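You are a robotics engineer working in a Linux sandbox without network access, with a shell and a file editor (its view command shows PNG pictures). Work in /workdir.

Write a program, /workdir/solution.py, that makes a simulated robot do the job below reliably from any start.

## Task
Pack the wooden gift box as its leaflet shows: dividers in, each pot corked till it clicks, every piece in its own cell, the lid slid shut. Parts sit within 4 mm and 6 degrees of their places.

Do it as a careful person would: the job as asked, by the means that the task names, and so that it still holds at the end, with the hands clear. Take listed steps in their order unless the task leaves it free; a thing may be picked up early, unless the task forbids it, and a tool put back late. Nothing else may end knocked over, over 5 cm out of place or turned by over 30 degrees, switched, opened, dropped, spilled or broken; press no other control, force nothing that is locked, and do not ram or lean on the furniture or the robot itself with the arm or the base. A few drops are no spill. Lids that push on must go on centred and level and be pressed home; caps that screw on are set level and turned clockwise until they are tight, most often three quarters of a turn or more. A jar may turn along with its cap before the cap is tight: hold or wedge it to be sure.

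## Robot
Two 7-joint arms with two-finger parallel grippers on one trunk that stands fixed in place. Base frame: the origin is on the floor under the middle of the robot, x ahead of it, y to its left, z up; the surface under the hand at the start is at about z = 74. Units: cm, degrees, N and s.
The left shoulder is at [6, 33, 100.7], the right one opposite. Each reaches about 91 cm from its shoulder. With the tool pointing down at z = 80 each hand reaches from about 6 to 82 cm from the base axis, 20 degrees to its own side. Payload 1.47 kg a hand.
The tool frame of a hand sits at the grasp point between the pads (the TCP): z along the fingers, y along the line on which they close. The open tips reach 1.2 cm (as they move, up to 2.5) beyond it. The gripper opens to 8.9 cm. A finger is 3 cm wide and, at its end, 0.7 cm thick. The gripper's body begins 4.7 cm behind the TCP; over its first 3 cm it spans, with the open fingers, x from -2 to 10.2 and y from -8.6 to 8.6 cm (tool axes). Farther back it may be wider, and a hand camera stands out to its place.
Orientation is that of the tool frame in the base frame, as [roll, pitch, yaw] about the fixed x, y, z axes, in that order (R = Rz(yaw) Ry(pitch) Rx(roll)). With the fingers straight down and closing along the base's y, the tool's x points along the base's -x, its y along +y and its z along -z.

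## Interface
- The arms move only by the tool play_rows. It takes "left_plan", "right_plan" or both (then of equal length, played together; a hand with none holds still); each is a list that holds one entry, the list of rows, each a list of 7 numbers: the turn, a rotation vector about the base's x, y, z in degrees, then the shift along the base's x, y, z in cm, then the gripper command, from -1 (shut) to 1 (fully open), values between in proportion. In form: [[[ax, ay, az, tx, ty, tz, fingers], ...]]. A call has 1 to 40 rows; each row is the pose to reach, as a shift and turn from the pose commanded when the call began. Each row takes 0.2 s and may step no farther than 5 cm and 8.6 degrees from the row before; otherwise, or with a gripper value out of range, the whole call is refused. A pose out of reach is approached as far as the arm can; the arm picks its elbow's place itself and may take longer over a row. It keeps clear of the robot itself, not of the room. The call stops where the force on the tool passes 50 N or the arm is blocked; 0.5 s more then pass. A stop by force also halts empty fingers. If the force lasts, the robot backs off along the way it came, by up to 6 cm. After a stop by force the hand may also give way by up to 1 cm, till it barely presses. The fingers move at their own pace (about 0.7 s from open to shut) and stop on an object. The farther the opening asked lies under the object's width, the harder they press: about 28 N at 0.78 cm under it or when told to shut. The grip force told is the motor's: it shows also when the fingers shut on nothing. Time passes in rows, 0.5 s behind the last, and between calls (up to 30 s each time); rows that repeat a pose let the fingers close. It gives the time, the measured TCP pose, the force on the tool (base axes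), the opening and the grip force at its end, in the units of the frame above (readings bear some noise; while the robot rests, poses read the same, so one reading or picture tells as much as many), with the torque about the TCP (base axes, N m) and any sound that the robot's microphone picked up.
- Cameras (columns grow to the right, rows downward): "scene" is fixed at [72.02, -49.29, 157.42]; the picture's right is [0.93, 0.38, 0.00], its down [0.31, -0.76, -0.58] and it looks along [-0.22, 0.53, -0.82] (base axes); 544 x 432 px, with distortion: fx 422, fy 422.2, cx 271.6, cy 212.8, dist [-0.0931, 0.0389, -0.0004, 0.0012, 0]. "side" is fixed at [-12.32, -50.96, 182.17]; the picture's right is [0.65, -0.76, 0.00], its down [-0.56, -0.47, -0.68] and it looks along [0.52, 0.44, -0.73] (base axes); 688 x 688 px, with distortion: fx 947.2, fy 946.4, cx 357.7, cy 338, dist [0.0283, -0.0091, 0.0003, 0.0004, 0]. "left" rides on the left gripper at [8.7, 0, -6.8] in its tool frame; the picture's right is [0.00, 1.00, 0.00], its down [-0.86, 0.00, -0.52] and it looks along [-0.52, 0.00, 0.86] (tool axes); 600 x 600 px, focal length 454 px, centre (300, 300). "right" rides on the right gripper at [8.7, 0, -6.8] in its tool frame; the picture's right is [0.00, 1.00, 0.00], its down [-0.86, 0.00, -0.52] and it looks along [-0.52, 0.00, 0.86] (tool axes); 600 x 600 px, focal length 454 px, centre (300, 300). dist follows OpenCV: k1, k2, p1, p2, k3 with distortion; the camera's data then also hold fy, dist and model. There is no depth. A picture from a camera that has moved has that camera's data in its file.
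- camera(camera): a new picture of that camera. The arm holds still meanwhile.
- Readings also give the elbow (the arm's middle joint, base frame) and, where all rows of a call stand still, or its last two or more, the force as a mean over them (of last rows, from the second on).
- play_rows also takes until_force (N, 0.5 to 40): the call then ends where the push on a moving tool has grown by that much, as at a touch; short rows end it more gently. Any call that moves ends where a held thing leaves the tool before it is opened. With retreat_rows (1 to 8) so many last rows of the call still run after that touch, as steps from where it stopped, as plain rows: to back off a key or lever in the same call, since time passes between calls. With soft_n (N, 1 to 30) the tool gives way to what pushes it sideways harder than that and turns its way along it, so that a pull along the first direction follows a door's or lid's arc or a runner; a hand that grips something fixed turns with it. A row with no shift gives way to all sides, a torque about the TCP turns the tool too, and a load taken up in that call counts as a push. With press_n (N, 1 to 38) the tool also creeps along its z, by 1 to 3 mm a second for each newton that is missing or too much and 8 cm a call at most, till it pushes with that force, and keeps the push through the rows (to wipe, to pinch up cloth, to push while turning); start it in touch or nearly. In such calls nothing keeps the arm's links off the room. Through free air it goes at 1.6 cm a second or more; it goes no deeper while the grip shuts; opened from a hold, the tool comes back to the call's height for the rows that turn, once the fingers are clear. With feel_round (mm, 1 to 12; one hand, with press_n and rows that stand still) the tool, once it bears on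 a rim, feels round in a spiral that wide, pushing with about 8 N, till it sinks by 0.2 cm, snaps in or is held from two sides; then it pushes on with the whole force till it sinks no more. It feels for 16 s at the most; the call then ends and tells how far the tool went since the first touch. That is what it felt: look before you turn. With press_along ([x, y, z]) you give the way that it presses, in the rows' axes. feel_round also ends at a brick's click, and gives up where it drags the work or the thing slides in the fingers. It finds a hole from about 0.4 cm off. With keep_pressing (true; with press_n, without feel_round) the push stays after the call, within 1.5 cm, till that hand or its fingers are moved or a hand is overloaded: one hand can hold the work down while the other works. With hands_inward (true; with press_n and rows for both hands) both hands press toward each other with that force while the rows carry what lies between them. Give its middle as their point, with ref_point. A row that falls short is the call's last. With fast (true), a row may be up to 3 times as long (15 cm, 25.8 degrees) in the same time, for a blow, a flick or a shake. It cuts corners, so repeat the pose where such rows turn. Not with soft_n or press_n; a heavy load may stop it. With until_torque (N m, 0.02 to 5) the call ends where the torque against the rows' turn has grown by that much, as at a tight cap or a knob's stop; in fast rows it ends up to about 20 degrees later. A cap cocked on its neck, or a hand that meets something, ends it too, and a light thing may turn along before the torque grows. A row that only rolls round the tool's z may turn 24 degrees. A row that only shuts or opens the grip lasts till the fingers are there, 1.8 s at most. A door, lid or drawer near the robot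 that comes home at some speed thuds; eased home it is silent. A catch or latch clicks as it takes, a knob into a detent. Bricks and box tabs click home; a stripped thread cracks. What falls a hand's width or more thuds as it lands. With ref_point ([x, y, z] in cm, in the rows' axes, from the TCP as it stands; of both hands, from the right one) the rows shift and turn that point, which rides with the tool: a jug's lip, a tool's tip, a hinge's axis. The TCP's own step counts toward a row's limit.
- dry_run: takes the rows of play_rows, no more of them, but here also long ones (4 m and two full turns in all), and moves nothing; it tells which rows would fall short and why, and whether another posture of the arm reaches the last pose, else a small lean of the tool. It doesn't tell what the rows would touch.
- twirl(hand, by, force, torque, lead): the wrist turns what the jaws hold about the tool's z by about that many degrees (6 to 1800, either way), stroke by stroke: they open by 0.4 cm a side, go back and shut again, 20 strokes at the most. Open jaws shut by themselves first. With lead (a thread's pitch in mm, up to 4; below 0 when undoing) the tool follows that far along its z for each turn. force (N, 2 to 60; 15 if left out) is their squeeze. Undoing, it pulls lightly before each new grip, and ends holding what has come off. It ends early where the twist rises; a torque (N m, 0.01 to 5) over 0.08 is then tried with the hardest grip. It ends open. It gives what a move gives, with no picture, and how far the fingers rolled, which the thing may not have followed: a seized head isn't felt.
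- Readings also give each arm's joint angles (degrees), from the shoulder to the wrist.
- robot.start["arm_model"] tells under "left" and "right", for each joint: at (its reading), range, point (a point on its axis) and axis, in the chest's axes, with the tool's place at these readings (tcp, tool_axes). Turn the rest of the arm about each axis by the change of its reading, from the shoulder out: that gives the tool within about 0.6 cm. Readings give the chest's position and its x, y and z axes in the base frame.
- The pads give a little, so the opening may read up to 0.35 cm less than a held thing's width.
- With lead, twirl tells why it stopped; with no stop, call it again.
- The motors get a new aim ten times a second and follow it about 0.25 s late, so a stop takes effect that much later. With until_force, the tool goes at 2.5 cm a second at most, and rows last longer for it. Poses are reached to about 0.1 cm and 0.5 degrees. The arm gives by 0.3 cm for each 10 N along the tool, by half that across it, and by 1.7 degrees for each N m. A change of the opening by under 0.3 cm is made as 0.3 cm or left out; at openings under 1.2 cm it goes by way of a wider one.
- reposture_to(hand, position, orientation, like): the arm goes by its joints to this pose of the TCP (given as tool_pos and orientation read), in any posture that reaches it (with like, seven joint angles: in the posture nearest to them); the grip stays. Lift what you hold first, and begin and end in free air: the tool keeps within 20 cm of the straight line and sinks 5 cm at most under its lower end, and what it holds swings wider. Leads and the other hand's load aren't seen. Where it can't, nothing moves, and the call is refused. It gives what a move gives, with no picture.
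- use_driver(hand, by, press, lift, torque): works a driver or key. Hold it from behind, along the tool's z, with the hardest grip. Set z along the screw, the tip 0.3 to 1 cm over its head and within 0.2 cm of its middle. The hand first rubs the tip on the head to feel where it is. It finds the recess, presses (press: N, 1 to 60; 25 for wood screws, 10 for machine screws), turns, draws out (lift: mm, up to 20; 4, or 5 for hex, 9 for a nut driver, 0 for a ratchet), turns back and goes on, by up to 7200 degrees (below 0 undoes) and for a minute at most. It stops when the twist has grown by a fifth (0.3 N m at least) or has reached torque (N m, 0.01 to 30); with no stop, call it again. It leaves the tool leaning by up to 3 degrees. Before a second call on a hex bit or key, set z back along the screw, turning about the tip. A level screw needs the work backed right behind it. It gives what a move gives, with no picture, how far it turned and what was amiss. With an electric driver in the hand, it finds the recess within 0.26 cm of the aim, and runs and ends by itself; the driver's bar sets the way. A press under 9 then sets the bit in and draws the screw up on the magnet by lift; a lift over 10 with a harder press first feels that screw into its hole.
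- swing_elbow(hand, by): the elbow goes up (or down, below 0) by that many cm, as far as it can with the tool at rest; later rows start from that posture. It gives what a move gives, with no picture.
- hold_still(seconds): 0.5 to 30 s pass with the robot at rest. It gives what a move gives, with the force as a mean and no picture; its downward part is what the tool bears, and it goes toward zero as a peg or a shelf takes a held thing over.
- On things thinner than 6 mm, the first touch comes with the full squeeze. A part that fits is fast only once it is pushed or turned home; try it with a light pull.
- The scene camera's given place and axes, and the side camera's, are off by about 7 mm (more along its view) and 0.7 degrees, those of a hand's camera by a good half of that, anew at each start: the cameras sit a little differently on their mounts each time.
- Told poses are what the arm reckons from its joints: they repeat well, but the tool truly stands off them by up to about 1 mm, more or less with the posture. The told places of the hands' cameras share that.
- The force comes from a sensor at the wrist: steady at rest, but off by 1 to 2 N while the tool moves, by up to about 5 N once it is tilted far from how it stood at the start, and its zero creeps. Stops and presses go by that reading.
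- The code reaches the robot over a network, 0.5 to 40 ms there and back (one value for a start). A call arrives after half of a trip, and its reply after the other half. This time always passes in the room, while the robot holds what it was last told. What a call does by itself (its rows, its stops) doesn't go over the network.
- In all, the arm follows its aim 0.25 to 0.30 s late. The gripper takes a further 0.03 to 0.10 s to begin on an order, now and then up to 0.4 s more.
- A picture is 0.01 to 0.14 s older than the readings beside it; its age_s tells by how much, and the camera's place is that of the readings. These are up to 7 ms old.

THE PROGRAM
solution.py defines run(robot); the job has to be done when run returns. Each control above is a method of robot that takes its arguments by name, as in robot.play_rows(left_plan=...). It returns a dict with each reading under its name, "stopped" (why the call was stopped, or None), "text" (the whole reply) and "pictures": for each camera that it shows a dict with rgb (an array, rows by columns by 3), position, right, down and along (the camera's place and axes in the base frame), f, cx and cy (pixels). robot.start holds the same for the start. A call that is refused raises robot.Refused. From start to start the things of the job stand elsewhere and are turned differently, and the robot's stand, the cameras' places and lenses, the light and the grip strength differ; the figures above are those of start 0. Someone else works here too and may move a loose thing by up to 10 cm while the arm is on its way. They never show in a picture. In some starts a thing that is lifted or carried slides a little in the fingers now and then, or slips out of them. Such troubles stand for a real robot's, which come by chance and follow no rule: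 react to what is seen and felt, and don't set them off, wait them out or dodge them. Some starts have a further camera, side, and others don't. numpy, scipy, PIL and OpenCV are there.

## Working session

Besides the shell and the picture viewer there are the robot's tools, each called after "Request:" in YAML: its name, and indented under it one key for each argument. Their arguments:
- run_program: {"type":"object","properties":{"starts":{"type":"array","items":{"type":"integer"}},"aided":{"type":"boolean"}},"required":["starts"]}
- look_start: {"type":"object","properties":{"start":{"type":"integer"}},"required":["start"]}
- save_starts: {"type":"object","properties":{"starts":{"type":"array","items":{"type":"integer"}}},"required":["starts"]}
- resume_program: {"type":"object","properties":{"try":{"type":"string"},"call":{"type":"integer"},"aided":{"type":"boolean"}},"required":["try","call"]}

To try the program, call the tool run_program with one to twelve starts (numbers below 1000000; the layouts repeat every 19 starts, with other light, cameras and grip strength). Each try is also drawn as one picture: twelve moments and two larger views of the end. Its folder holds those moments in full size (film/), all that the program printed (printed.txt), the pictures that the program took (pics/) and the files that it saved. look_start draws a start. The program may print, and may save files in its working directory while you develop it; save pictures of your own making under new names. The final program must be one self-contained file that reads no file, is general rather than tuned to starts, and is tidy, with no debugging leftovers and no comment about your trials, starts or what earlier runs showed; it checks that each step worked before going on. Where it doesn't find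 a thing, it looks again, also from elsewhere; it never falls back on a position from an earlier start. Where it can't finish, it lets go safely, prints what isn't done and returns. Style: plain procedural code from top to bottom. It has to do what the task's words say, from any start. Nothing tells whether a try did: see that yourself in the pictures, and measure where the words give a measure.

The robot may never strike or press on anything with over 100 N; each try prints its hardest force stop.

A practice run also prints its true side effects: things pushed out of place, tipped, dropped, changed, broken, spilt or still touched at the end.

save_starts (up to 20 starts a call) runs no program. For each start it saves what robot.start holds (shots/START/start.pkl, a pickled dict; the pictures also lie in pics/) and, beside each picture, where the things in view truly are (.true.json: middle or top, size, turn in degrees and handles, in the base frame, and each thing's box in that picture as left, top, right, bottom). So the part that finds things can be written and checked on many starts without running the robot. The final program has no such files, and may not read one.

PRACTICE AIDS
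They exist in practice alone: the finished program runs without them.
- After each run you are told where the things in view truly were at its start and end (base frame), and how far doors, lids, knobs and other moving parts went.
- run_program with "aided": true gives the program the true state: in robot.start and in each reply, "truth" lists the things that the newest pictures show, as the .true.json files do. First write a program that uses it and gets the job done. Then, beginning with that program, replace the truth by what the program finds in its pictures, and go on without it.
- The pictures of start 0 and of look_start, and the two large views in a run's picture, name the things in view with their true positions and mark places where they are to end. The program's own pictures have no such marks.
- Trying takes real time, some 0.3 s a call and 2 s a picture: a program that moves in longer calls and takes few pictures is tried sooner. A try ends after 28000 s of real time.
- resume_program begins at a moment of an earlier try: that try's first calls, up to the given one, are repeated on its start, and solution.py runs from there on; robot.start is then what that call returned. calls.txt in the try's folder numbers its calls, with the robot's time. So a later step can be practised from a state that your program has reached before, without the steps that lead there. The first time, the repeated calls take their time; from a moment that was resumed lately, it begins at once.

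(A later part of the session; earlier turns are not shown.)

```bash
cd /workdir && cat src/g_box.py src/h_job.py
```

```text
# ---------------------------------------------------------------- where the box has to stand

SLANT = 22


def fixed_obstacles():
    return obstacles(*(name for name in STATE['things'] if name != 'stand'))


def divider_rests(name):
    """Poses in the box's axes at which a divider stands along a rim."""
    rims = [(-0.5, 5.6, 0), (-0.5, -5.6, 0)] + [(-8.45, 0, 90)] * ('short' in name)
    return [frame((x, y, BOX_TOP), yaw + flip) for x, y, yaw in rims for flip in (0, 180)]


def divider_ways(name, maps, spare=0.0):
    """The ways to bring a divider into the box: its merit, the hand, its grip, its rest on a rim and its seat."""
    box, (x, yaw), ways = pose_of('box'), DIVIDERS[name], []
    holds = [(0, hand, load['grip']) for hand, load in STATE['held'].items() if load['name'] == name]
    if not holds:
        around = obstacles(*list(DIVIDERS)[:list(DIVIDERS).index(name) + 1])
        holds = [(rank(hand, pose_of(name) @ grip, width, around), hand, grip)
                 for hand in SIDE for grip, width in grips(name)]
    for (merit, hand, grip), flip in itertools.product([hold for hold in holds if hold[0] >= 0], (0, 180)):
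        seat = frame((x, 0, BOX_FLOOR), yaw + flip)
        if all(reaches(hand, box @ seat @ frame(yaw=turn) @ grip, spare) for turn in (0, SLANT)):
            for rest in divider_rests(name):
                poses = [box @ place @ grip for place in (rest, seat)]
                clear = min(rank(hand, pose, 0.3, maps) for pose in poses)
                if clear > 1 and reaches(hand, poses[0], spare):
                    ease = min(6, *(slack(hand, pose) for pose in poses)) / 6 - len(line(hand, *poses)) / 25
                    ways.append((min(merit, clear) + ease, hand, grip, rest, seat))
    return ways


def cell_poses(hand, name, maps, spare=0.0):
    """Tool poses over a cell that this hand reaches, closing along the box; their height is still to be set."""
    poses = [pose_of('box') @ pointing_down((*CELLS[name], 6.5), yaw) for yaw in (90, 270)]
    return [pose for pose in poses if reaches(hand, pose, spare) and rank(hand, pose, 1.5, maps) > 1]


def brace_poses(hand, maps, spare=0.0):
    """Tool poses at which this hand bears on the closed end of the box, with its arm on its own side."""
    box = pose_of('box')
    poses = [box @ pointing_down((-8.45, 0, BOX_TOP + tip(0)), yaw) for yaw in (0, 25, -25, 50, -50)]
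    return [pose for pose in poses if box[1, 0] * SIDE[hand] < 0.1 and reaches(hand, pose, spare)
            and rank(hand, pose, 0, maps) > 2]


def lid_ways(hand, maps, spare=0.0):
    """The ways to hold the lid with which this hand can slide it in, while the other holds the box down."""
    places = [pose_of('box') @ frame((x, 0, BOX_SILL)) for x in (LID_OUT + 1, LID_OUT / 2, LID_REST)]
    points = body_points(SHAPES['lid'])
    return [(grip, width) for grip, width in grips('lid')
            if all(reaches(hand, place @ grip, spare) for place in places)
            and all(room(maps, apply(place, np.vstack([points, apply(grip, hand_points(width))]))) > 3
                    for place in places) and brace_poses(other(hand), maps, spare)]


def box_suits(maps, spare):
    """Whether the box stands so that it can be filled or, once it is full, shut."""
    todo = [name for name in (*CELLS, *DIVIDERS) if name not in STATE['packed']]
    if not todo:
        return any(lid_ways(hand, maps, spare) for hand in SIDE)
    return all(any(cell_poses(hand, name, maps, spare) for hand in SIDE) if name in CELLS
               else divider_ways(name, maps, spare) for name in todo)


def drag_ways(source, target, maps):
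    """The ways to drag the box past all that is fixed: the hand, its grip, the cells swept, the loose things there."""
    corners, loose = SHAPES['box']['parts'][0][0], loose_things()
    fixed = obstacles('box', *loose)[0] > 0
    for hand, (grip, width) in itertools.product(free_hands(), grips('box')):
        way = [source @ grip] + line(hand, source @ grip, target @ grip, 1.5)
        if all(rank(hand, pose, width, maps) > 1 for pose in [way[0], way[-1], *way[2:-1:2]]):
            cells = [footprint(apply(pose @ inverse(grip), corners)) > 0 for pose in way]
            swept = cv2.dilate(np.any(cells, axis=0).astype(np.uint8), disc(2)) > 0
            goal = cv2.dilate(cells[-1].astype(np.uint8), disc(4)) > 0
            swept = swept & (cv2.dilate(cells[0].astype(np.uint8), disc(2)) == 0) | np.any(cells[1:], axis=0) | goal
            if not (swept & fixed).any():
                yield hand, grip, swept, [name for name in loose if (swept & loose[name]).any()]


def plan_drag(maps):
    """The cheapest drag to a place where the box suits, counting its length, its turn and the things in its way."""
    source, best, least = pose_of('box'), None, np.inf
    places = lattice(np.arange(40, 73, 2), np.arange(-30, 31, 2), np.arange(-180, 180, 12))
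    lengths = np.linalg.norm(places[:, :2] - source[:2, 3], axis=1) + abs(places[:, 2]) / 8
    outline = lattice(np.linspace(-9.7, 9.7, 9), np.linspace(-7, 7, 7), [0.5])
    for length, (x, y, turn) in sorted(zip(lengths, places.tolist())):
        if length > least:
            break
        target = frame((x, y, TABLE), heading(source[:3, 0]) + turn)
        put('box', 'box', target)
        suits = overlap(maps[:1], apply(target, outline)).max() < 0 and box_suits(maps, 1.5)
        put('box', 'box', source)
        for hand, grip, swept, names in drag_ways(source, target, maps) if suits else ():
            if length + 8 * len(names) < least:
                best, least = (target, hand, grip, swept, names), length + 8 * len(names)
    if not best:
        raise Trouble('there is no way to bring the box to a better place')
    return best


def check_box(hand):
    """Measure the box from above. Returns the views."""
    views = views_from(hand, poses_round(hand, pose_of('box')[:3, 3])[1:3])
    check_place(views, 'box', 1.5, 0.5)
    return views


def settle_box():
    """Drag the box by its wall, but only if its cells are out of reach or the lid has no room to slide in."""
    maps = fixed_obstacles()
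    if box_suits(maps, 0.0):
        return
    target, hand, grip, swept, names = plan_drag(maps)
    for name in names:
        shift_thing(name, within_grasp(SIDE, grips(name)), swept)
    take(hand, 'box', grip, GRIPS['box'][1])
    stopped = play(hand, line(hand, tool_pose(hand), shifted(holding_at(hand, target), 0.1 * UP), 0.6), until_force=15)
    place = load_pose(hand)
    let_go(hand, 1.2)
    put('box', 'box', frame((*place[:2, 3], TABLE), heading(place[:3, 0])))
    if stopped:
        raise Trouble('the box met something as it was dragged')
    check_box(hand)


# ---------------------------------------------------------------- the job

def pack(name):
    STATE['contents'] += [apply(inverse(pose_of('box')), points) for points in solids(name)]
    STATE['packed'].append(name)
    del STATE['things'][name]


def right_divider(name):
    """Free a divider that has fallen. If it lies flat, bring it upright into the hand that reaches the box best."""
    if max(best_grip(hand, name)[0] for hand in SIDE) < 0:
        raise draw_clear(name, grips(name))
    if kind_of(name) == 'flat':
        giver = max(SIDE, key=lambda hand: np.linalg.norm(from_shoulder(hand, pose_of('box')[:3, 3])))
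        if best_grip(giver, name)[0] < 0:
            shift_thing(name, within_grasp([giver], grips(name)))
        take(giver, name, *best_grip(giver, name)[1:])
        hand_over(giver)


def start_divider(hand, name, rest, seat):
    """Lower the held divider into the box at a slant, square it up, and lead it into its slots. Returns if it is in."""
    def at(height, slant):
        return holding_at(hand, pose_of('box') @ seat @ frame((0, 0, height - BOX_FLOOR), slant))
    hover_over(hand, 'box', lambda box: holding_at(hand, box @ rest @ frame((0, 0, SLIDE))), 0.33)
    reseat(hand, pose_of('box') @ rest)
    hover_over(hand, 'box', lambda box: at(BOX_TOP + SLIDE, SLANT), 0.5)
    over_ribs, lowest = (4.1, BOX_FLOOR) if 'long' in name else (4.8, DIVIDER_TOP - GRIPS['short'][0] + 0.15)
    if feel(hand, at(over_ribs, SLANT), 4) > 0.3:
        return False
    twist = STATE['reply'][hand + '_moment'][2]
    go(hand, at(over_ribs, 0))
    jammed = abs(STATE['reply'][hand + '_moment'][2] - twist) > 0.05
    if not jammed and lowest + feel(hand, at(lowest, 0), 6, 0.25) < RIB_TOP - 0.2:
        return True
    go(hand, at(over_ribs, 0))
    go(hand, at(over_ribs, SLANT))
    return False


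def fit_divider(name):
    """Set a divider into its slots, and press on its top to feel that it is right down."""
    ways = divider_ways(name, fixed_obstacles())
    if not ways:
        raise Trouble(f'no hand can bring the {name} to the box')
    _, hand, grip, rest, seat = max(ways, key=lambda way: way[0])
    if hand in free_hands():
        take(hand, name, grip, GRIPS[kind_of(name)][1])
        rise(hand, tool_pose(hand)[2, 3] + 2.5, 0.8)
    park(other(hand))
    if not any(start_divider(hand, name, rest, seat) for _ in range(4)):
        raise Trouble(f'the {name} did not enter its slots')
    let_go(hand, 1.2)
    set_fingers(hand, 0)
    on_top = shifted(tool_pose(hand), (TABLE + DIVIDER_TOP + tip(0) - tool_pose(hand)[2, 3]) * UP)
    if feel(hand, shifted(on_top, -0.5 * UP), 10, 0.25) > 0.75:
        raise Trouble(f'the {name} does not go right down')
    rise(hand, TABLE + BOX_TOP + 4, 1.5)
    put(name, wanted()[name], pose_of('box') @ seat)
    pack(name)


def mouth_ways():
    """The ways to hold a cork in the mouth of a pot."""
    return [(pointing_down((0, 0, 6.7), yaw), GRIPS['cork'][1]) for yaw in range(0, 360, 10)]


def hands_for_mouth(name):
    """The hands that reach the mouth of the pot, which is brought nearer if there is none."""
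    if all(best_grip(hand, name, mouth_ways())[0] < 0 for hand in SIDE):
        shift_thing(name, within_grasp(SIDE, mouth_ways()))
    return [hand for hand in SIDE if best_grip(hand, name, mouth_ways())[0] >= 0]


def cork(name):
    """Set a cork into the pot where it stands."""
    corks = [which for which in STATE['things'] if which.startswith('cork')]
    if not corks:
        raise Trouble('no cork was found')

    def merit(choice):
        hand, which = choice
        return np.clip(best_grip(hand, which)[0], -6, 3) - distance(pose_of(which), pose_of(name)) / 15
    hand, which = max(itertools.product(hands_for_mouth(name), corks), key=merit)
    take(hand, which, *bring_near(which, hand))
    over = best_grip(hand, name, mouth_ways())[1]
    spin = frame(yaw=heading(over[:3, 1]) - heading(STATE['held'][hand]['grip'][:3, 1]))

    def at(pot, height):
        return holding_at(hand, pot @ frame((0, 0, height)) @ spin)
    hover_over(hand, name, lambda pot: at(pot, 7.0), 0.35)
    STATE['heard'] = ''
    if not 0.15 < feel(hand, at(pose_of(name), 3.3), 7, 0.2) < 2.0:
        raise Trouble(f'the cork did not enter the {name}')
    let_go(hand)
    del STATE['things'][which]
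    put(name, name.replace(' pot', ' corked'), pose_of(name))
    STATE['corked'][name] = which
    if 'snap' in STATE['heard']:
        STATE['clicked'].append(name)


def press_cork(name):
    """Press on the cork's top with shut fingers until it clicks."""
    hand = min(hands_for_mouth(name), key=lambda hand: distance(tool_pose(hand), pose_of(name)))
    over = best_grip(hand, name, mouth_ways())[1]
    on_top = shifted(over, (CORKED_HEIGHT + tip(0) - over[2, 3]) * UP)
    park(other(hand))
    set_fingers(hand, 0)
    hover_over(hand, name, lambda pot: shifted(pot @ on_top, 4.2 * UP), 0.3)
    STATE['heard'] = ''
    if not 0.1 < feel(hand, shifted(pose_of(name) @ on_top, -0.4 * UP), 5, 0.25) < 1.0:
        del STATE['corked'][name]
        raise Trouble(f'the cork does not sit in the {name}')
    for force in (20, 30, 38):
        if 'snap' not in STATE['heard']:
            play(hand, [tool_pose(hand)] * 8, press_n=force)
    if 'snap' not in STATE['heard']:
        feel(hand, shifted(pose_of(name) @ on_top, -1.6 * UP), 40, 0.1)
    rise(hand, pose_of(name)[2, 3] + on_top[2, 3] + 2.5, 1.0)
    if 'snap' not in STATE['heard']:
        raise Trouble(f'the cork of the {name} did not click')
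    STATE['clicked'].append(name)


def fit_piece(name):
    """Stand a piece in its cell."""
    maps = fixed_obstacles()
    hand = max((hand for hand in SIDE if cell_poses(hand, name, maps)),
               key=lambda hand: min(best_grip(hand, name)[0], 3) - distance(tool_pose(hand), pose_of(name)) / 50)
    take(hand, name, *bring_near(name, hand))
    over = max(cell_poses(hand, name, maps),
               key=lambda pose: min(rank(hand, pose, 2.7, maps), 4) - len(line(hand, tool_pose(hand), pose)) / 50)
    spin = frame(yaw=heading((inverse(pose_of('box')) @ over)[:3, 1]) - heading(STATE['held'][hand]['grip'][:3, 1]))

    def at(box, height):
        return holding_at(hand, box @ frame((*CELLS[name], height)) @ spin)
    hover_over(hand, 'box', lambda box: at(box, BOX_TOP + SLIDE), 0.5)
    if feel(hand, at(pose_of('box'), BOX_FLOOR - 0.15), 5, 0.3) > SLIDE + 0.2:
        raise Trouble(f'the {name} did not go down into its cell')
    let_go(hand, 0.5)
    put(name, wanted()[name], pose_of('box') @ frame((*CELLS[name], BOX_FLOOR)))
    pack(name)


def hold_box_down(hand):
    """Bear on the closed end of the box with shut fingers, and keep pressing."""
    poses, along = brace_poses(hand, fixed_obstacles()), pose_of('box')[:3, 0]
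    pose = max(poses, key=lambda pose: min(slack(hand, pose), 8) - pose[:3, 0] @ along)
    set_fingers(hand, 0)
    swing_to(hand, raised(pose, HIGH))
    go(hand, shifted(pose, 1.5 * UP))
    if not 0.2 < feel(hand, shifted(pose, -0.6 * UP), 5, 0.25) < 1.0:
        raise Trouble(f'the {hand} hand did not find the rim of the box')
    play(hand, [tool_pose(hand)] * 6, press_n=18, keep_pressing=True)


def lid_at(hand, x, height, dip=0.0, y=0.0):
    """The tool pose that holds the lid so far along the box, with its far edge dipped by that angle."""
    handle = frame((x + HANDLE, y, height), pitch=-dip)
    return holding_at(hand, pose_of('box') @ handle @ frame((-HANDLE, 0, 0)))


def start_lid(hand):
    """Lay the lid's far edge on the sill, and start it in the grooves."""
    hover_over(hand, 'box', lambda box: lid_at(hand, LID_REST, BOX_TOP + SLIDE), 0.4)
    reseat(hand, pose_of('box') @ frame((LID_REST, 0, BOX_TOP)))
    hover_over(hand, 'box', lambda box: lid_at(hand, 2, BOX_TOP + SLIDE), 0.4)
    go(hand, lid_at(hand, LID_OUT, BOX_TOP + 1.2, 1))
    hold_box_down(other(hand))
    for y, lift in ((0, 0), (0.15, 0), (-0.15, 0), (0, 0.15), (0, -0.15)):
        go(hand, lid_at(hand, LID_OUT, BOX_SILL + 0.18 + lift, 1, y), 0.3)
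        if feel(hand, lid_at(hand, LID_OUT - 4, BOX_SILL + 0.08 + lift, 0.3, y), 9, 0.2) < 1.2:
            return
        go(hand, lid_at(hand, LID_OUT, BOX_SILL + 0.18 + lift, 1, y), 0.3)
    raise Trouble('the lid did not enter its grooves')


def fit_lid():
    """Slide the lid home by its handle while the other hand holds the box down, and see that it is shut."""
    maps, started = fixed_obstacles(), abs(pose_of('lid')[2, 3] - TABLE - BOX_SILL) < 0.1
    hand = max(SIDE, key=lambda hand: (bool(lid_ways(hand, maps)), best_grip(hand, 'lid', lid_ways(hand, maps))[0]))
    take(hand, 'lid', *bring_near('lid', hand, lid_ways(hand, maps)))
    if started:
        hold_box_down(other(hand))
    else:
        start_lid(hand)
    feel(hand, lid_at(hand, LID_SHUT + 2, BOX_SILL + 0.08), 14, 0.3)
    feel(hand, lid_at(hand, LID_SHUT - 1.5, BOX_SILL + 0.08, -0.6), 12, 0.15)
    let_go(hand, 1.2)
    clear_hands()
    views = check_box(hand)
    put('lid', 'lid', pose_of('box') @ frame((LID_SHUT, 0, BOX_SILL)))
    check_place(views, 'lid', 0.8, 0.35)
    if apply(inverse(pose_of('box')), pose_of('lid')[:3, 3])[0] > LID_SHUT + 0.2:
        raise Trouble('the lid is not shut')
    pack('lid')


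def clear_hands():
    """Take both hands straight up. Empty ones first let go of what they touch, and a lid stays in its grooves."""
    for hand in SIDE:
        if STATE['held'].get(hand, {}).get('name') == 'lid' and within('box', apply(load_pose(hand), (-8, 0, 0.5))):
            let_go(hand, 1.2)
        if tool_pose(hand)[2, 3] < HIGH - 0.5:
            if hand in free_hands():
                set_fingers(hand, min(OPEN, max(STATE['opening'][hand], width_of(hand) + 0.5)))
            rise(hand, HIGH, 1.5)


def in_its_cell(name):
    place = apply(inverse(pose_of('box')), pose_of(name)[:3, 3])
    return name in CELLS and np.linalg.norm(place[:2] - CELLS[name]) < 0.35 and place[2] < BOX_FLOOR + 0.6


def in_rack(name):
    return tilt(pose_of(name)) < 6 and kind_of(name) != 'flat' and within('stand', pose_of(name)[:3, 3])


def look_anew():
    """Look the table over, put down what a hand holds, and right what has fallen. A divider is tried once more."""
    clear_hands()
    survey()
    for hand, load in list(STATE['held'].items()):
        if load['shape'] in LENGTH and not load.get('tried'):
            load['tried'] = True
            continue
        set_aside(hand)
        if load['name'] in DIVIDERS:
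            raise doubt(load['name'], f"the {load['name']} was put down to be gripped anew")
    for name in [name for name in DIVIDERS if name in STATE['things'] and not in_rack(name)]:
        right_divider(name)
    for name in [name for name, thing in STATE['things'].items() if thing['shape'] in ROUND]:
        stand_up(name)
        if in_its_cell(name):
            pack(name)
        elif pose_of(name)[2, 3] > TABLE + 0.1:
            shift_thing(name, within_grasp(SIDE, grips(name)))


def next_step():
    """Do the first thing that is still to be done: the dividers, the corks, the pieces, the lid."""
    dividers, pieces = ([name for name in names if name not in STATE['packed']] for names in (DIVIDERS, CELLS))
    pots = [name for name in pieces if name.endswith('pot') and name not in STATE['clicked']]
    settle_box()
    if dividers:
        fit_divider(dividers[0])
    elif pots and pots[0] not in STATE['corked']:
        cork(pots[0])
    elif pots:
        press_cork(pots[0])
    elif pieces:
        fit_piece(pieces[0])
    else:
        fit_lid()


def run(robot):
    STATE.update(robot=robot, reply=robot.start, heard='', opening={'left': OPEN, 'right': OPEN}, lens={},
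                 calibrated=False, things={}, held={}, corked={}, clicked=[], packed=[], contents=[], last={},
                 refused=[])
    steps, troubles, lost = [*DIVIDERS, *CELLS, 'lid'], [], True
    while len(STATE['packed']) < len(steps) and len(troubles) < 14 and not any(troubles.count(t) > 3 for t in troubles):
        try:
            if lost:
                look_anew()
            lost = False
            next_step()
        except (Trouble, robot.Refused) as trouble:
            print(f'Looking again: {trouble}.')
            troubles.append(str(trouble))
            lost = True
    for hand in SIDE:
        try:
            clear_hands()
            if hand in STATE['held']:
                set_aside(hand)
            park(hand)
        except (Trouble, robot.Refused) as trouble:
            print(f'While letting go: {trouble}.')
    left = [name for name in steps if name not in STATE['packed']]
    print('Not done: ' + ', '.join(left) + '.' if left else 'The box is packed and shut.')
```

```bash
cd /workdir && cat src/b_shapes.py src/x_dev.py; cat build.py lg.sh ed.py tmp/res.py tmp/res_cfg.py dev.py
```

```text
# ---------------------------------------------------------------- shapes
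# A shape has convex parts (points, colour), the main one first, and further edges (start, end, open side).

# Against the colour of the table: hue, its half width, and the least saturation in a thing's middle and at its
# outline, where glossy things fade.
COLOURS = {'red': (-8, 14, 0.45, 0.3), 'green': (-130, 21, 0.22, 0.15), 'purple': (42, 23, 0.22, 0.15),
           'blue': (95, 28, 0.16, 0.12), 'yellow': (-65, 12, 0.6, 0.36), 'cork': (-40, 15, 0.36, 0.3),
           'wood': (-52, 17, 0.42, 0.42), 'ply': (-49, 12, 0.38, 0.36), 'cream': (-48, 23, 0.22, 0.22)}
POTS = ('red', 'green', 'yellow', 'purple')
LENGTH = {'long': 15.5, 'short': 10.2}
DIVIDER_HEIGHT, CORKED_HEIGHT = 3.4, 5.85
BOX_FLOOR, RIB_TOP, DIVIDER_TOP, BOX_SILL, BOX_TOP = 0.6, 3.3, 4.0, 6.6, 7.48
HANDLE = 7.6
# Where the notches of a divider are, and its upright pose in the axes of the same divider lying flat.
NOTCHES = {'long': lattice((-2.65, 2.65), [0], (2.3, 2.6, 2.9)), 'short': lattice([0], [0], (0.5, 0.8, 1.1))}
LAID = frame((0, -DIVIDER_HEIGHT / 2, 0.15), roll=-90)


def block(xs, ys, zs):
    return lattice(xs, ys, zs)


def bounds(shape):
    points = np.vstack([points for points, _ in shape['parts']])
    return points.min(axis=0), points.max(axis=0)


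def heights(shape, pose):
    """How far over the table the shape begins and ends at this pose."""
    z = np.concatenate([apply(pose, points)[:, 2] for points, _ in shape['parts']]) - TABLE
    return z.min(), z.max()


def turned(*profile):
    """Rings round the z axis, one for each (radius, height)."""
    angle = np.radians(np.arange(0, 360, 7.5))
    return np.vstack([np.c_[r * np.cos(angle), r * np.sin(angle), np.full(48, z)] for r, z in profile])


def tip(width):
    """How far the finger tips reach beyond the TCP at this opening."""
    return np.sqrt(5.5 ** 2 - (width / 2 - 0.9) ** 2) - 3.054


def divider_part(kind, y=0.0, z=0.0):
    return block((-LENGTH[kind] / 2, LENGTH[kind] / 2), (y - 0.15, y + 0.15), (z, z + DIVIDER_HEIGHT)), 'ply'


def make_shapes():
    pot = turned((2.15, 0), (2.21, 0.3), (2.21, 2.95), (1.64, 4.4))
    head = turned((1.4, 0.7), (1.4, 1.9), (1.25, 2.08))
    stand = block((-2.6, 2.6), (-5.1, 5.1), (0, 1.3)), 'cork'
    parts = {
        'cork': [(head, 'cork'), (turned((1.0, 0), (1.15, 0.3), (1.15, 0.7)), 'plug')],
        'burner': [(turned((2.07, 0), (2.16, 0.3), (0.9, 1.1)), 'yellow'), (turned((0.55, 1.1), (0.55, 3)), 'yellow'),
                   (turned((0.55, 3), (1.35, 4), (1.31, 5.6)), 'yellow')],
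        'match holder': [(turned((2.08, 0), (2.15, 0.2), (2.17, 2.2), (1.82, 2.7)), 'blue'),
                         (turned((1.31, 2.7), (1.3, 5.2), (1.13, 5.6)), 'matches')],
        'stand': [stand],
        'rack': [stand, *(divider_part(kind, y, 0.4) for kind, y in (('short', -3.6), ('short', 0), ('long', 3.6)))],
        'box': [(np.vstack([block((-8.7, 8.7), (-6.04, 6.04), (0, BOX_SILL)),
                            block((-8.7, 6.5), (-6.04, 6.04), [BOX_TOP])]), 'wood')],
        'lid': [(block((-8.4, 6.74), (-5.2, 5.2), [0.33]), 'cream'),
                (block((6.8, 8.4), (-2.5, 2.5), (0.3, 2.1)), 'cork')],
    }
    for kind in LENGTH:
        parts[kind] = [divider_part(kind)]
        parts[kind + ' flat'] = [(apply(LAID, divider_part(kind)[0]), 'ply')]
    for colour in POTS:
        parts[colour + ' pot'] = [(pot, colour)]
        parts[colour + ' corked'] = [(pot, colour), (head + 3.73 * UP, 'cork')]
    shapes = {name: {'parts': parts[name], 'edges': []} for name in parts}
    for side in (1, -1):
        shapes['box']['edges'].append(((-7.8, side * 5.15, BOX_TOP), (7.3, side * 5.15, BOX_TOP), (0, -side, 0)))
        shapes['lid']['edges'].append(((-7.2, side * 4.57, 0.33), (5.6, side * 4.57, 0.33), (0, 0, 0)))
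    shapes['box']['edges'] += [((-8.2, -4.8, BOX_TOP), (-8.2, 4.8, BOX_TOP), (0.1, 0, 0)),
                               ((7.8, -4.8, BOX_SILL), (7.8, 4.8, BOX_SILL), (-0.1, 0, 0))]
    shapes['lid']['edges'] += [((x, -4.3, 0.33), (x, 4.3, 0.33), (0, 0, 0)) for x in (-7.57, 5.91)]
    return shapes


SHAPES = make_shapes()
ROUND = {name for name in SHAPES if len(SHAPES[name]['parts'][0][0]) > 48}

BOX_WALLS = [block((-8.7, 8.7), (-6.04, 6.04), (0, BOX_FLOOR)),
             block((-8.7, 8.7), (5.15, 6.04), (0, BOX_TOP)), block((-8.7, 8.7), (-6.04, -5.15), (0, BOX_TOP)),
             block((-8.7, -7.8), (-6.04, 6.04), (0, BOX_TOP)), block((7.8, 8.7), (-6.04, 6.04), (0, BOX_SILL))]

# For each kind of shape: the height of the finger tips over its foot, and its width there.
GRIPS = {'cork': (0.7, 2.74), 'pot': (1.2, 4.4), 'corked': (4.55, 2.74), 'burner': (3.3, 2.75), 'holder': (3.3, 2.6),
         'long': (1.3, 0.3), 'short': (1.3, 0.3), 'flat': (0.02, 3.4), 'lid': (0.5, 1.6), 'box': (6.3, 0.9)}
# For a round thing that has fallen over: its width, and how far along it the fingers go from its top and its foot.
BANDS = {'cork': [(2.74, 0.25, 1.85)], 'pot': [(4.4, 0.8, 3.3)], 'corked': [(4.4, 0.8, 3.3), (2.74, 4.55, None)],
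         'burner': [(2.75, 3.3, None), (4.3, None, 1.5)], 'holder': [(4.3, 0.3, 2.6), (2.6, 3.0, None)]}
# Where the dividers stand in their rack.
SLOTS = {'long divider': 3.6, 'first short divider': 0, 'second short divider': -3.6}
# Where each piece goes, in the box's axes (x points to the end where the lid enters), in the leaflet's order.
DIVIDERS = {'long divider': (0, 0), 'first short divider': (-2.65, 90), 'second short divider': (2.65, 90)}
CELLS = {'red pot': (-5.3, 2.65), 'green pot': (5.3, 2.65), 'burner': (0, -2.65), 'match holder': (0, 2.65),
         'yellow pot': (-5.3, -2.65), 'purple pot': (5.3, -2.65)}
# The lid's middle along the box: when it is shut, when its far edge is on the sill, and when it rests on the rims.
LID_SHUT, LID_OUT, LID_REST = 0.25, 16.65, -1.5



# ======== development logging (not part of the final program)
import pickle, time, traceback, copy, builtins
np.set_printoptions(precision=2, suppress=True, linewidth=250)
_LOG = open('log.txt', 'w'); _N = {'pic': 0, 'depth': 0, 'truth': []}
def _log(*a):
    _LOG.write(f"{STATE['reply']['time']:6.1f} " + '  ' * _N['depth'] + ' '.join(map(str, a)) + '\n'); _LOG.flush()
def _s(x):
    if isinstance(x, np.ndarray) and x.shape == (4, 4): return f"[{x[0,3]:.2f} {x[1,3]:.2f} {x[2,3]:.2f} y{heading(x[:3,1])-90:.1f} t{np.degrees(np.arccos(min(1,abs(x[2,2])))):.1f}]"
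    if isinstance(x, (float, np.floating)): return f'{x:.2f}'
    if isinstance(x, tuple): return '(' + ' '.join(_s(k) for k in x) + ')'
    if isinstance(x, (str, int, bool)) or x is None: return str(x)
    if isinstance(x, list) and all(isinstance(k, str) for k in x): return str(x)
    return '.'
def _wrap(name, enter=True):
    f = globals()[name]
    def g(*a, **k):
        if enter: _log(name, *[_s(x) for x in a]); _N['depth'] += 1
        try: r = f(*a, **k)
        except Trouble as e:
            if not hasattr(e, 'logged'): _log('TROUBLE', e); e.logged = 1
            raise
        finally: _N['depth'] -= enter
        if not enter: _log(name, *[_s(x) for x in a], '->', _s(r))
        return r
    globals()[name] = g
for _n in DEV_ENTER: _wrap(_n)
for _n in DEV_LEAVE: _wrap(_n, False)
_call = call
def call(control, **k):
    r = _call(control, **k); _N['calls'] = _N.get('calls', 0) + 1
    h = k.get('hand') or ('left' if 'left_plan' in k else 'right'); opt = {a: b for a, b in k.items() if a in ('until_force', 'press_n', 'soft_n')}
    _log('.', _N['calls'], control[:4], h[0], len(k[h + '_plan'][0]) if h + '_plan' in k else '', opt or '', _s(tool_pose(h)), 'w', width_of(h), 'F', r[h + '_wrist_force'], 'M', r[h + '_moment'], 'j', [round(r[h + '_joint angles'][i]) for i in (2, 4, 6)], (r['stopped'] or '')[:60], 'HEARD ' + str(r['heard']) if r.get('heard') else '')
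    return r
def snap(hand):
    r = STATE['robot'].camera(camera=hand); _N['calls'] = _N.get('calls', 0) + 1
    shot = r['pictures'][hand], tool_pose(hand), width_of(hand); _N['pic'] += 1; _N['truth'] = r.get('truth') or []
    pickle.dump({'hand': hand, 'shot': ({**shot[0], 'rgb': cv2.imencode('.png', shot[0]['rgb'])[1]}, *shot[1:]), 'truth': _N['truth'], 'state': {k: v for k, v in STATE.items() if k not in ('robot', 'reply', 'clutter')}}, open(f"v{_N['pic']:03d}.pkl", 'wb'))
    _log('pic', _N['pic'], hand)
    if hand in STATE['held'] and _N['truth']:
        p = load_pose(hand); c = apply(p, np.mean(bounds(SHAPES[STATE['held'][hand]['shape']]), axis=0))
        t = min(_N['truth'], key=lambda t: np.linalg.norm(t['centre'] - c))
        _log('HELD', t['name'], (t['centre'] - c) @ tool_pose(hand)[:3, :3], 'tilt', t.get('tilt'), 'yaw', round(wrap(t.get('yaw', 0) - heading(p[:3, 0])), 1))
    return shot
_fit = fit
def fit(views, shape, pose, freedom):
    r = _fit(views, shape, pose, freedom)
    if not _N.get('quiet'):
        name = [k for k in SHAPES if SHAPES[k] is shape]; c = apply(r[0], np.mean(bounds(shape), axis=0))
        t = min(_N['truth'], key=lambda t: np.linalg.norm(t['centre'] - c), default=None)
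        _log('fit', name, _s(r), 'moved', step_between(pose, r[0])[2:], *(('err', c - t['centre'], round(wrap(heading(r[0][:3, 0]) - t.get('yaw', 0)), 1)) if t else ()))
    return r
_fit_tumbled = fit_tumbled
def fit_tumbled(views, shape, point, turns):
    r = _fit_tumbled(views, shape, point, turns); c = apply(r[0], np.mean(bounds(shape), axis=0))
    t = min(_N['truth'], key=lambda t: np.linalg.norm(t['centre'] - c), default=None)
    _log('TUMBLED at', point, 'score', round(r[1], 2), 'tilt', round(tilt(r[0])), 'c', c, *(('true', t['name'], t.get('tilt'), 'err', c - t['centre']) if t else ()))
    return r
_lig = lid_in_grooves
def lid_in_grooves(views):
    _N['quiet'] = 1; r = _lig(views); _N['quiet'] = 0; return r
_judge = judge
def judge(*a):
    q = _N.get('quiet'); _N['quiet'] = 1; r = _judge(*a); _N['quiet'] = q; return r
_find = find
def find(views, name, *a):
    _N['quiet'] = 1; r = _find(views, name, *a); _N['quiet'] = 0
    r and _log('find', name, *[f'({p[0,3]:.1f} {p[1,3]:.1f} {heading(p[:3,0]):.0f}) {s:.2f}' for p, s in r[:6 if name == 'cork' else 2]])
    return r
_note_clutter = note_clutter
def note_clutter(views):
    _log('THINGS', *[f"{n}:{t['pose'][0,3]:.0f},{t['pose'][1,3]:.0f},{t['pose'][2,3]-74:.1f},t{tilt(t['pose']):.0f}" for n, t in STATE['things'].items()], 'MISSING', missing())
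    _note_clutter(views); pickle.dump({k: v for k, v in STATE.items() if k != 'robot'}, open(f"s{_N['pic']:03d}.pkl", 'wb'))
_run = run
def run(robot):
    t = time.process_time()
    try: _run(robot)
    except Exception: _log(traceback.format_exc()); print(traceback.format_exc()[-600:])
    _log('END cpu', time.process_time() - t)
    if robot.start.get('truth'): _verdict(robot)
def _verdict(robot):
    T = {}
    for cam in ('scene', 'side', 'left', 'right'):
        try: r = robot.camera(camera=cam)
        except Exception: continue
        for t in r.get('truth') or []: T[t['name'], tuple(t['centre'])] = t
    T = list(T.values()); pickle.dump(T, open('end.pkl', 'wb')); bad = []; worst = 0
    b = [t for t in T if t['name'] == 'gift box']
    if not b: return print('VERDICT box unseen')
    B = frame((*b[0]['centre'][:2], TABLE), b[0]['yaw'])
    want = [('long divider', 0, 0, 2.3, 0), ('short divider', 2.65, 0, 2.3, 90), ('short divider', -2.65, 0, 2.3, 90), ('sliding lid', 0.2, 0, 7.65, 0), ('brass burner', 0, -2.65, 3.4, None), ('match holder', 0, 2.65, 3.4, None)]
    for n, (x, y) in CELLS.items():
        if 'pot' in n: want += [(n, 5.3 * np.sign(x), y, 2.8, None), ('cork', 5.3 * np.sign(x), y, 5.4, None)]
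    for n, x, y, z, yaw in want:
        c = [(apply(inverse(B), t['centre']) - (x, y, z), t) for t in T if t['name'] == n]
        if not c: bad.append(n + ' unseen'); continue
        e, t = min(c, key=lambda c: np.linalg.norm(c[0])); worst = max(worst, np.linalg.norm(e))
        _log('end', n, e, t['tilt'])
        if np.linalg.norm(e) > 0.4 or abs(e[2]) > 0.16 or t['tilt'] > 3 or (yaw is not None and abs(wrap(2 * (t['yaw'] - b[0]['yaw'] - yaw))) > 8): bad.append(f"{n} {e} tilt {t['tilt']}")
    msg = f"VERDICT {'BAD ' + '; '.join(bad[:3]) + f' ({len(bad)})' if bad else 'ok'} worst {worst:.2f}"; _log(msg); print(msg)
import glob, sys, re
s = ''.join(open(f).read() for f in sorted(glob.glob('/workdir/src/[a-w]_*.py')))
s = re.sub(r'\n{4,}', '\n\n\n', s).rstrip() + '\n'
if 'final' not in sys.argv:
    have = lambda names: [n for n in names.split() if f'def {n}(' in s]
    s += f"\nDEV_ENTER = {have('take set_down shift_thing fit_divider fit_piece fit_lid cork press_cork let_go set_aside survey travel check_box hover_over recover reseat plan_drag hold_box_down look_anew note_tumbled note_in_box seek_flat note_divider right_divider lift_out hand_over draw_clear start_lid')}\nDEV_LEAVE = {have('calibrate feel check_place lid_in_grooves resting_pose')}\n" + open('/workdir/src/x_dev.py').read()
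    for f in sys.argv[1:]: s += open(f).read()
compile(s, 'solution.py', 'exec'); open('/workdir/solution.py', 'w').write(s); print(len(s.splitlines()), 'lines')
#!/bin/bash
# lg.sh RUN FROMREGEX NLINES [all]
f=/workdir/runs/$1/log.txt
if [ "$4" = all ]; then sed -n "/$2/,\$p" $f | head -$3 | sed -e 's/  */ /g' -e 's/ j \[[^]]*\]//' -e "s/{'until_force': \([0-9]*\)}/uf\1/" -e 's/, / /g' | cut -c1-200
else sed -n "/$2/,\$p" $f | grep -v -e ' \. [0-9]' -e travel -e hover_over -e check_place -e let_go | head -$3 | sed -e 's/  */ /g' | cut -c1-180; fi
def sub(f,a,b,n=1):
    f='/workdir/src/'+f if '/' not in f else f
    s=open(f).read(); assert s.count(a)==n,(f,a,s.count(a)); open(f,'w').write(s.replace(a,b))

# resume from a pickled state: RES = (path of v/s pkl, s pkl for clutter)
_orig_look = look_anew
def look_anew():
    if not _N.get('loaded'):
        _N['loaded'] = 1; robot = STATE['robot']
        STATE.update(pickle.load(open(RES[1], 'rb'))); st = pickle.load(open(RES[0], 'rb')); STATE.update(st.get('state', st))
        STATE.update(robot=robot, reply=robot.start); STATE.setdefault('refused', [])
    _orig_look()
RES=('/workdir/runs/018_start107/v035.pkl','/workdir/runs/018_start107/s034.pkl')
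import glob, pickle, sys, time
from PIL import Image
for _f in sorted(glob.glob('/workdir/src/[a-w]_*.py')): exec(compile(open(_f).read(), _f, 'exec'))
np.set_printoptions(precision=2, suppress=True, linewidth=170)
STATE['refused'] = []
RUNS = sorted(glob.glob('/workdir/runs/007*') + glob.glob('/workdir/runs/008*'))
def raw(run, h, n):
    d = pickle.load(open(f'{run}/{h[0].upper()}{n}.pkl', 'rb')); r = d['read']; o = r[h + '_orientation']
    return d['pic'], frame(r[h + '_tool_pos'], o[2], o[1], o[0]), r[h + '_grip_width'], d['truth']
def tpose(t): return frame((*t['centre'][:2], t['foot_top_z'][0]), t.get('yaw', 0))
def overlay(view, items, scale=1, crop=None):
    im = (255 * (view['rgb'] / 22000).clip(0, 1) ** .7).astype(np.uint8); im[view['shown'] < 128] //= 2
    im = cv2.resize(im, None, fx=scale, fy=scale, interpolation=cv2.INTER_CUBIC)
    for shape, pose, *c in items:
        s, n = edge_points(view, shape, pose)
        for p in (project(view, apply(pose, s)) + .5) * scale - .5:
            if abs(p).max() < 5000: cv2.circle(im, (int(p[0] * 16), int(p[1] * 16)), 16, c[0] if c else (0, 255, 255), -1, cv2.LINE_AA, 4)
    return im
def tile(ims, out, cols=3):
    h = max(i.shape[0] for i in ims); w = max(i.shape[1] for i in ims)
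    W = np.zeros(((len(ims) + cols - 1) // cols * h, cols * w, 3), np.uint8)
    for k, i in enumerate(ims): W[k // cols * h:k // cols * h + i.shape[0], k % cols * w:k % cols * w + i.shape[1]] = i
    Image.fromarray(W).save(out)
def vload(run, n):
    d = pickle.load(open(f'/workdir/runs/{run}/v{n:03d}.pkl', 'rb')); p, tool, w = d['shot']
    d['shot'] = ({**p, 'rgb': cv2.imdecode(p['rgb'], 1)}, tool, w); STATE.update({'held': {}, **d['state']}); return d
def vview(run, n, load=True):
    d = vload(run, n); v = view_of(d['hand'], d['shot'])
    return v
```

```bash
cd /workdir && ls runs | tail -30; ls runs/023_start320 | head -20; ./lg.sh 023_start320 'Looking|take|shift_thing|cork' 40
```

```text
021_start204
021_start205
021_start206
021_start207
021_start208
021_start209
022_start300
022_start301
022_start302
022_start303
022_start304
022_start305
022_start306
022_start307
022_start308
022_start309
022_start310
022_start311
023_start300
023_start312
023_start313
023_start314
023_start315
023_start316
023_start317
023_start318
023_start319
023_start320
023_start321
023_start322
calls.txt
end.pkl
film.png
log.txt
printed.txt
s016.pkl
s061.pkl
s069.pkl
s077.pkl
s085.pkl
solution.py
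v001.pkl
v002.pkl
v003.pkl
v004.pkl
v005.pkl
v006.pkl
v007.pkl
v008.pkl
v009.pkl
```

```bash
cd /workdir && cat runs/023_start320/printed.txt; ./lg.sh 023_start320 'TROUBLE' 50; echo; cat runs/023_start321/printed.txt; ./lg.sh 023_start321 'TROUBLE' 60
```

```text
Looking again: the cork 4 slipped out of the fingers.
Looking again: the left hand was stopped on its way.
Looking again: the left hand was stopped on its way.
Looking again: the left hand was stopped on its way.
Looking again: the left hand was stopped on its way.
Not done: red pot, green pot, burner, match holder, yellow pot, purple pot, lid.
VERDICT BAD sliding lid [14.8  24.45 -6.65] tilt 0; brass burner [13.74  3.36 -0.6 ] tilt 0; match holder [23.08  4.6  -0.6 ] tilt 0 (11) worst 34.14
 472.9 TROUBLE the cork 4 slipped out of the fingers
 472.9 look_anew
 475.6 survey
 479.2 pic 50 left
 482.3 pic 51 left
 485.1 pic 52 left
 487.4 pic 53 left
 496.2 pic 54 right
 499.1 pic 55 right
 502.1 pic 56 right
 504.5 pic 57 right
 504.5 find box (60.1 -0.0 -126) 0.92 (60.1 -0.0 -126) 0.92
 504.5 find lid (70.6 -26.7 149) 0.86 (72.0 -27.6 -31) 0.75
 504.5 note_tumbled cork 4 .
 516.7 pic 58 left
 519.8 pic 59 left
 523.0 pic 60 left
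 526.4 pic 61 left
 526.4 TUMBLED at [51.2 1.2 74.8] score 0.87 tilt 0 c [51.25 1.26 75.06] true cork 0 err [ 0.05 -0.04 0.06]
 526.4 THINGS stand:67,20,0.0,t0 box:60,-0,0.0,t0 lid:71,-27,0.0,t0 red pot:50,14,0.0,t0 green pot:53,26,0.0,t0 burner:52,-11,0.0,t0 match holder:52,-23,0.0,t0 yellow pot:59,-18,0.
 526.4 cork purple pot
 526.4 take left cork 4 [0.00 -0.00 3.13 y-220.0 t0.0] 2.74
 541.5 TROUBLE the left hand was stopped on its way
 541.5 look_anew
 544.3 survey
 548.9 pic 62 left
 552.0 pic 63 left
 554.8 pic 64 left
 557.2 pic 65 left
 565.6 pic 66 right
 568.7 pic 67 right
 571.5 pic 68 right
 574.0 pic 69 right
 574.0 find box (60.1 0.0 -127) 0.92 (60.1 0.0 -127) 0.92
 574.0 find lid (70.6 -26.7 149) 0.85 (72.0 -27.6 -31) 0.75
 574.0 THINGS stand:67,20,0.0,t0 box:60,0,0.0,t0 lid:71,-27,0.0,t0 red pot:50,14,0.0,t0 green pot:53,26,0.0,t0 burner:52,-11,0.0,t0 match holder:52,-23,0.0,t0 yellow pot:59,-18,0.0
 574.0 cork purple pot
 574.0 take left cork 4 [0.00 -0.00 3.13 y-220.0 t0.0] 2.74
 590.0 TROUBLE the left hand was stopped on its way
 590.0 look_anew
 593.4 survey
 598.0 pic 70 left
 600.9 pic 71 left
 603.7 pic 72 left
 606.1 pic 73 left
 614.6 pic 74 right
 617.5 pic 75 right
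 620.3 pic 76 right
 622.8 pic 77 right
 622.8 find box (60.1 0.0 -126) 0.92 (60.1 0.0 -126) 0.92

Looking again: the long divider slipped out of the fingers.
Looking again: the cork 3 slipped out of the fingers.
Looking again: the left hand fell short of its goal.
Looking again: there is no free place for the cork 3.
Looking again: there is no free place for the cork 3.
Looking again: there is no free place for the cork 3.
Looking again: there is no free place for the cork 3.
While letting go: there is no free place for the cork 3.
Not done: red pot, green pot, burner, match holder, yellow pot, purple pot, lid.
VERDICT BAD sliding lid [-23.15  -5.55  -6.65] tilt 0; brass burner [-39.2    9.97  -0.6 ] tilt 0; match holder [-28.7   13.31  -0.6 ] tilt 0 (11) worst 40.45
 95.4 TROUBLE the long divider slipped out of the fingers
 95.4 look_anew
 98.4 survey
 101.8 pic 19 left
 104.8 pic 20 left
 107.5 pic 21 left
 109.9 pic 22 left
 118.3 pic 23 right
 121.3 pic 24 right
 124.0 pic 25 right
 126.3 pic 26 right
 126.3 find box (55.4 13.3 82) 0.92 (55.4 13.3 82) 0.92
 126.3 find lid (57.8 -10.2 -121) 0.89 (58.6 -8.8 59) 0.71
 126.3 seek_flat . long divider 0.52
 138.9 pic 27 left
 142.0 pic 28 left
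 145.1 pic 29 left
 148.4 pic 30 left
 148.4 TUMBLED at [56.4 34. 74.15] score 0.57 tilt 101 c [56.48 34.37 76.12] true long divider 0 err [-0.02 0.27 0.02]
 148.4 TUMBLED at [56.52 34.07 76.15] score 0.57 tilt 101 c [56.48 34.38 76.12] true long divider 0 err [-0.02 0.28 0.02]
 168.8 pic 31 left
 171.9 pic 32 left
 175.0 pic 33 left
 178.3 pic 34 left
 178.3 TUMBLED at [56.4 32.8 76.65] score 0.87 tilt 90 c [56.46 34.07 76.13] true long divider 0 err [-0.04 -0.03 0.03]
 178.3 TUMBLED at [56.4 34. 74.15] score 0.61 tilt 87 c [56.45 33.98 76.12] true long divider 0 err [-0.05 -0.12 0.02]
 178.3 TUMBLED at [56.52 34.07 76.15] score 0.61 tilt 87 c [56.45 33.98 76.12] true long divider 0 err [-0.05 -0.12 0.02]
 178.3 note_divider . long divider [56.47 34.22 76.13 y11.4 t89.8]
 178.3 THINGS stand:57,30,0.0,t0 first short divider:57,30,0.4,t0 second short divider:56,27,0.4,t0 box:55,13,0.0,t0 lid:58,-10,0.0,t0 red pot:44,34,0.0,t0 green pot:67,25,0.0,t0 b
 178.3 fit_divider long divider
 178.3 take left long divider [0.00 -0.00 3.69 y-180.0 t0.0] 0.30
 208.9 feel left [56.46 34.07 78.13 y-180.3 t0.2] -> -0.03
 215.2 pic 35 left
 215.2 HELD long divider [0.12 0.01 0.04] tilt 0 yaw 0.3
 215.2 fit ['box'] ([55.42 13.30 74.00 y81.8 t0.0] 0.64) moved [-0. 0.01 0.01 0. ] err [-0.08 -0. 0.04] -0.2
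 215.2 reseat left [49.81 13.60 81.48 y81.8 t0.0]
 218.8 feel left [49.82 13.64 84.66 y-98.2 t0.0] 10 0.20 -> 0.57
 221.6 pic 36 left
 221.6 HELD long divider [ 0.04 -0.02 0.05] tilt 0 yaw 0.3
 221.6 fit ['box'] ([55.47 13.30 74.00 y81.7 t0.0] 0.90) moved [-0.08 0.05 -0. 0. ] err [-0.03 -0. 0.04] -0.3
 225.4 feel left [55.46 13.33 81.78 y-76.3 t0.0] 4 -> -0.03
 231.1 feel left [55.48 13.33 78.28 y-98.3 t0.0] 6 0.25 -> 0.03
 238.5 feel left [55.38 13.34 79.87 y-98.1 t0.5] 10 0.25 -> 0.57
 239.9 fit_divider first short divider
 239.9 take left first short divider [0.00 -0.00 3.69 y-180.0 t0.0] 0.30
 248.0 pic 37 left
 253.9 pic 38 left
 253.9 fit ['short'] ([56.51 30.46 74.40 y-0.1 t0.0] 0.77) moved [ 0.02 -0. -0.01 0. ] err [ 0.01 -0.04 0. ] -0.1
 261.7 feel left [56.51 30.46 78.09 y-180.1 t0.0] -> -0.04
 268.4 pic 39 left
 268.4 HELD short divider [-0. -0.01 0.01] tilt 1 yaw 0.1
 268.4 fit ['box'] ([55.52 13.32 74.00 y81.7 t0.0] 0.80) moved [-0.02 0.05 0.03 0. ] err [ 0.02 -0.08 0.04] -0.3
 268.4 reseat left [54.30 4.96 81.48 y-8.3 t0.0]
 271.8 feel left [54.28 4.97 84.67 y-188.3 t0.0] 10 0.20 -> 0.50
 274.5 pic 40 left
 274.5 HELD short divider [-0.07 -0.04 0.16] tilt 0 yaw 0.2
 274.5 fit ['box'] ([55.50 13.33 74.00 y81.8 t0.0] 0.88) moved [ 0.12 -0.02 0.01 0. ] err [-0. -0.07 0.04] -0.2
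 278.0 feel left [55.10 10.70 82.49 y-166.2 t0.0] 4 -> -0.03
 282.5 feel left [55.10 10.71 80.54 y-188.2 t0.0] 6 0.25 -> 0.04
 291.9 feel left [55.15 10.73 79.87 y-187.9 t0.2] 10 0.25 -> 0.55
```

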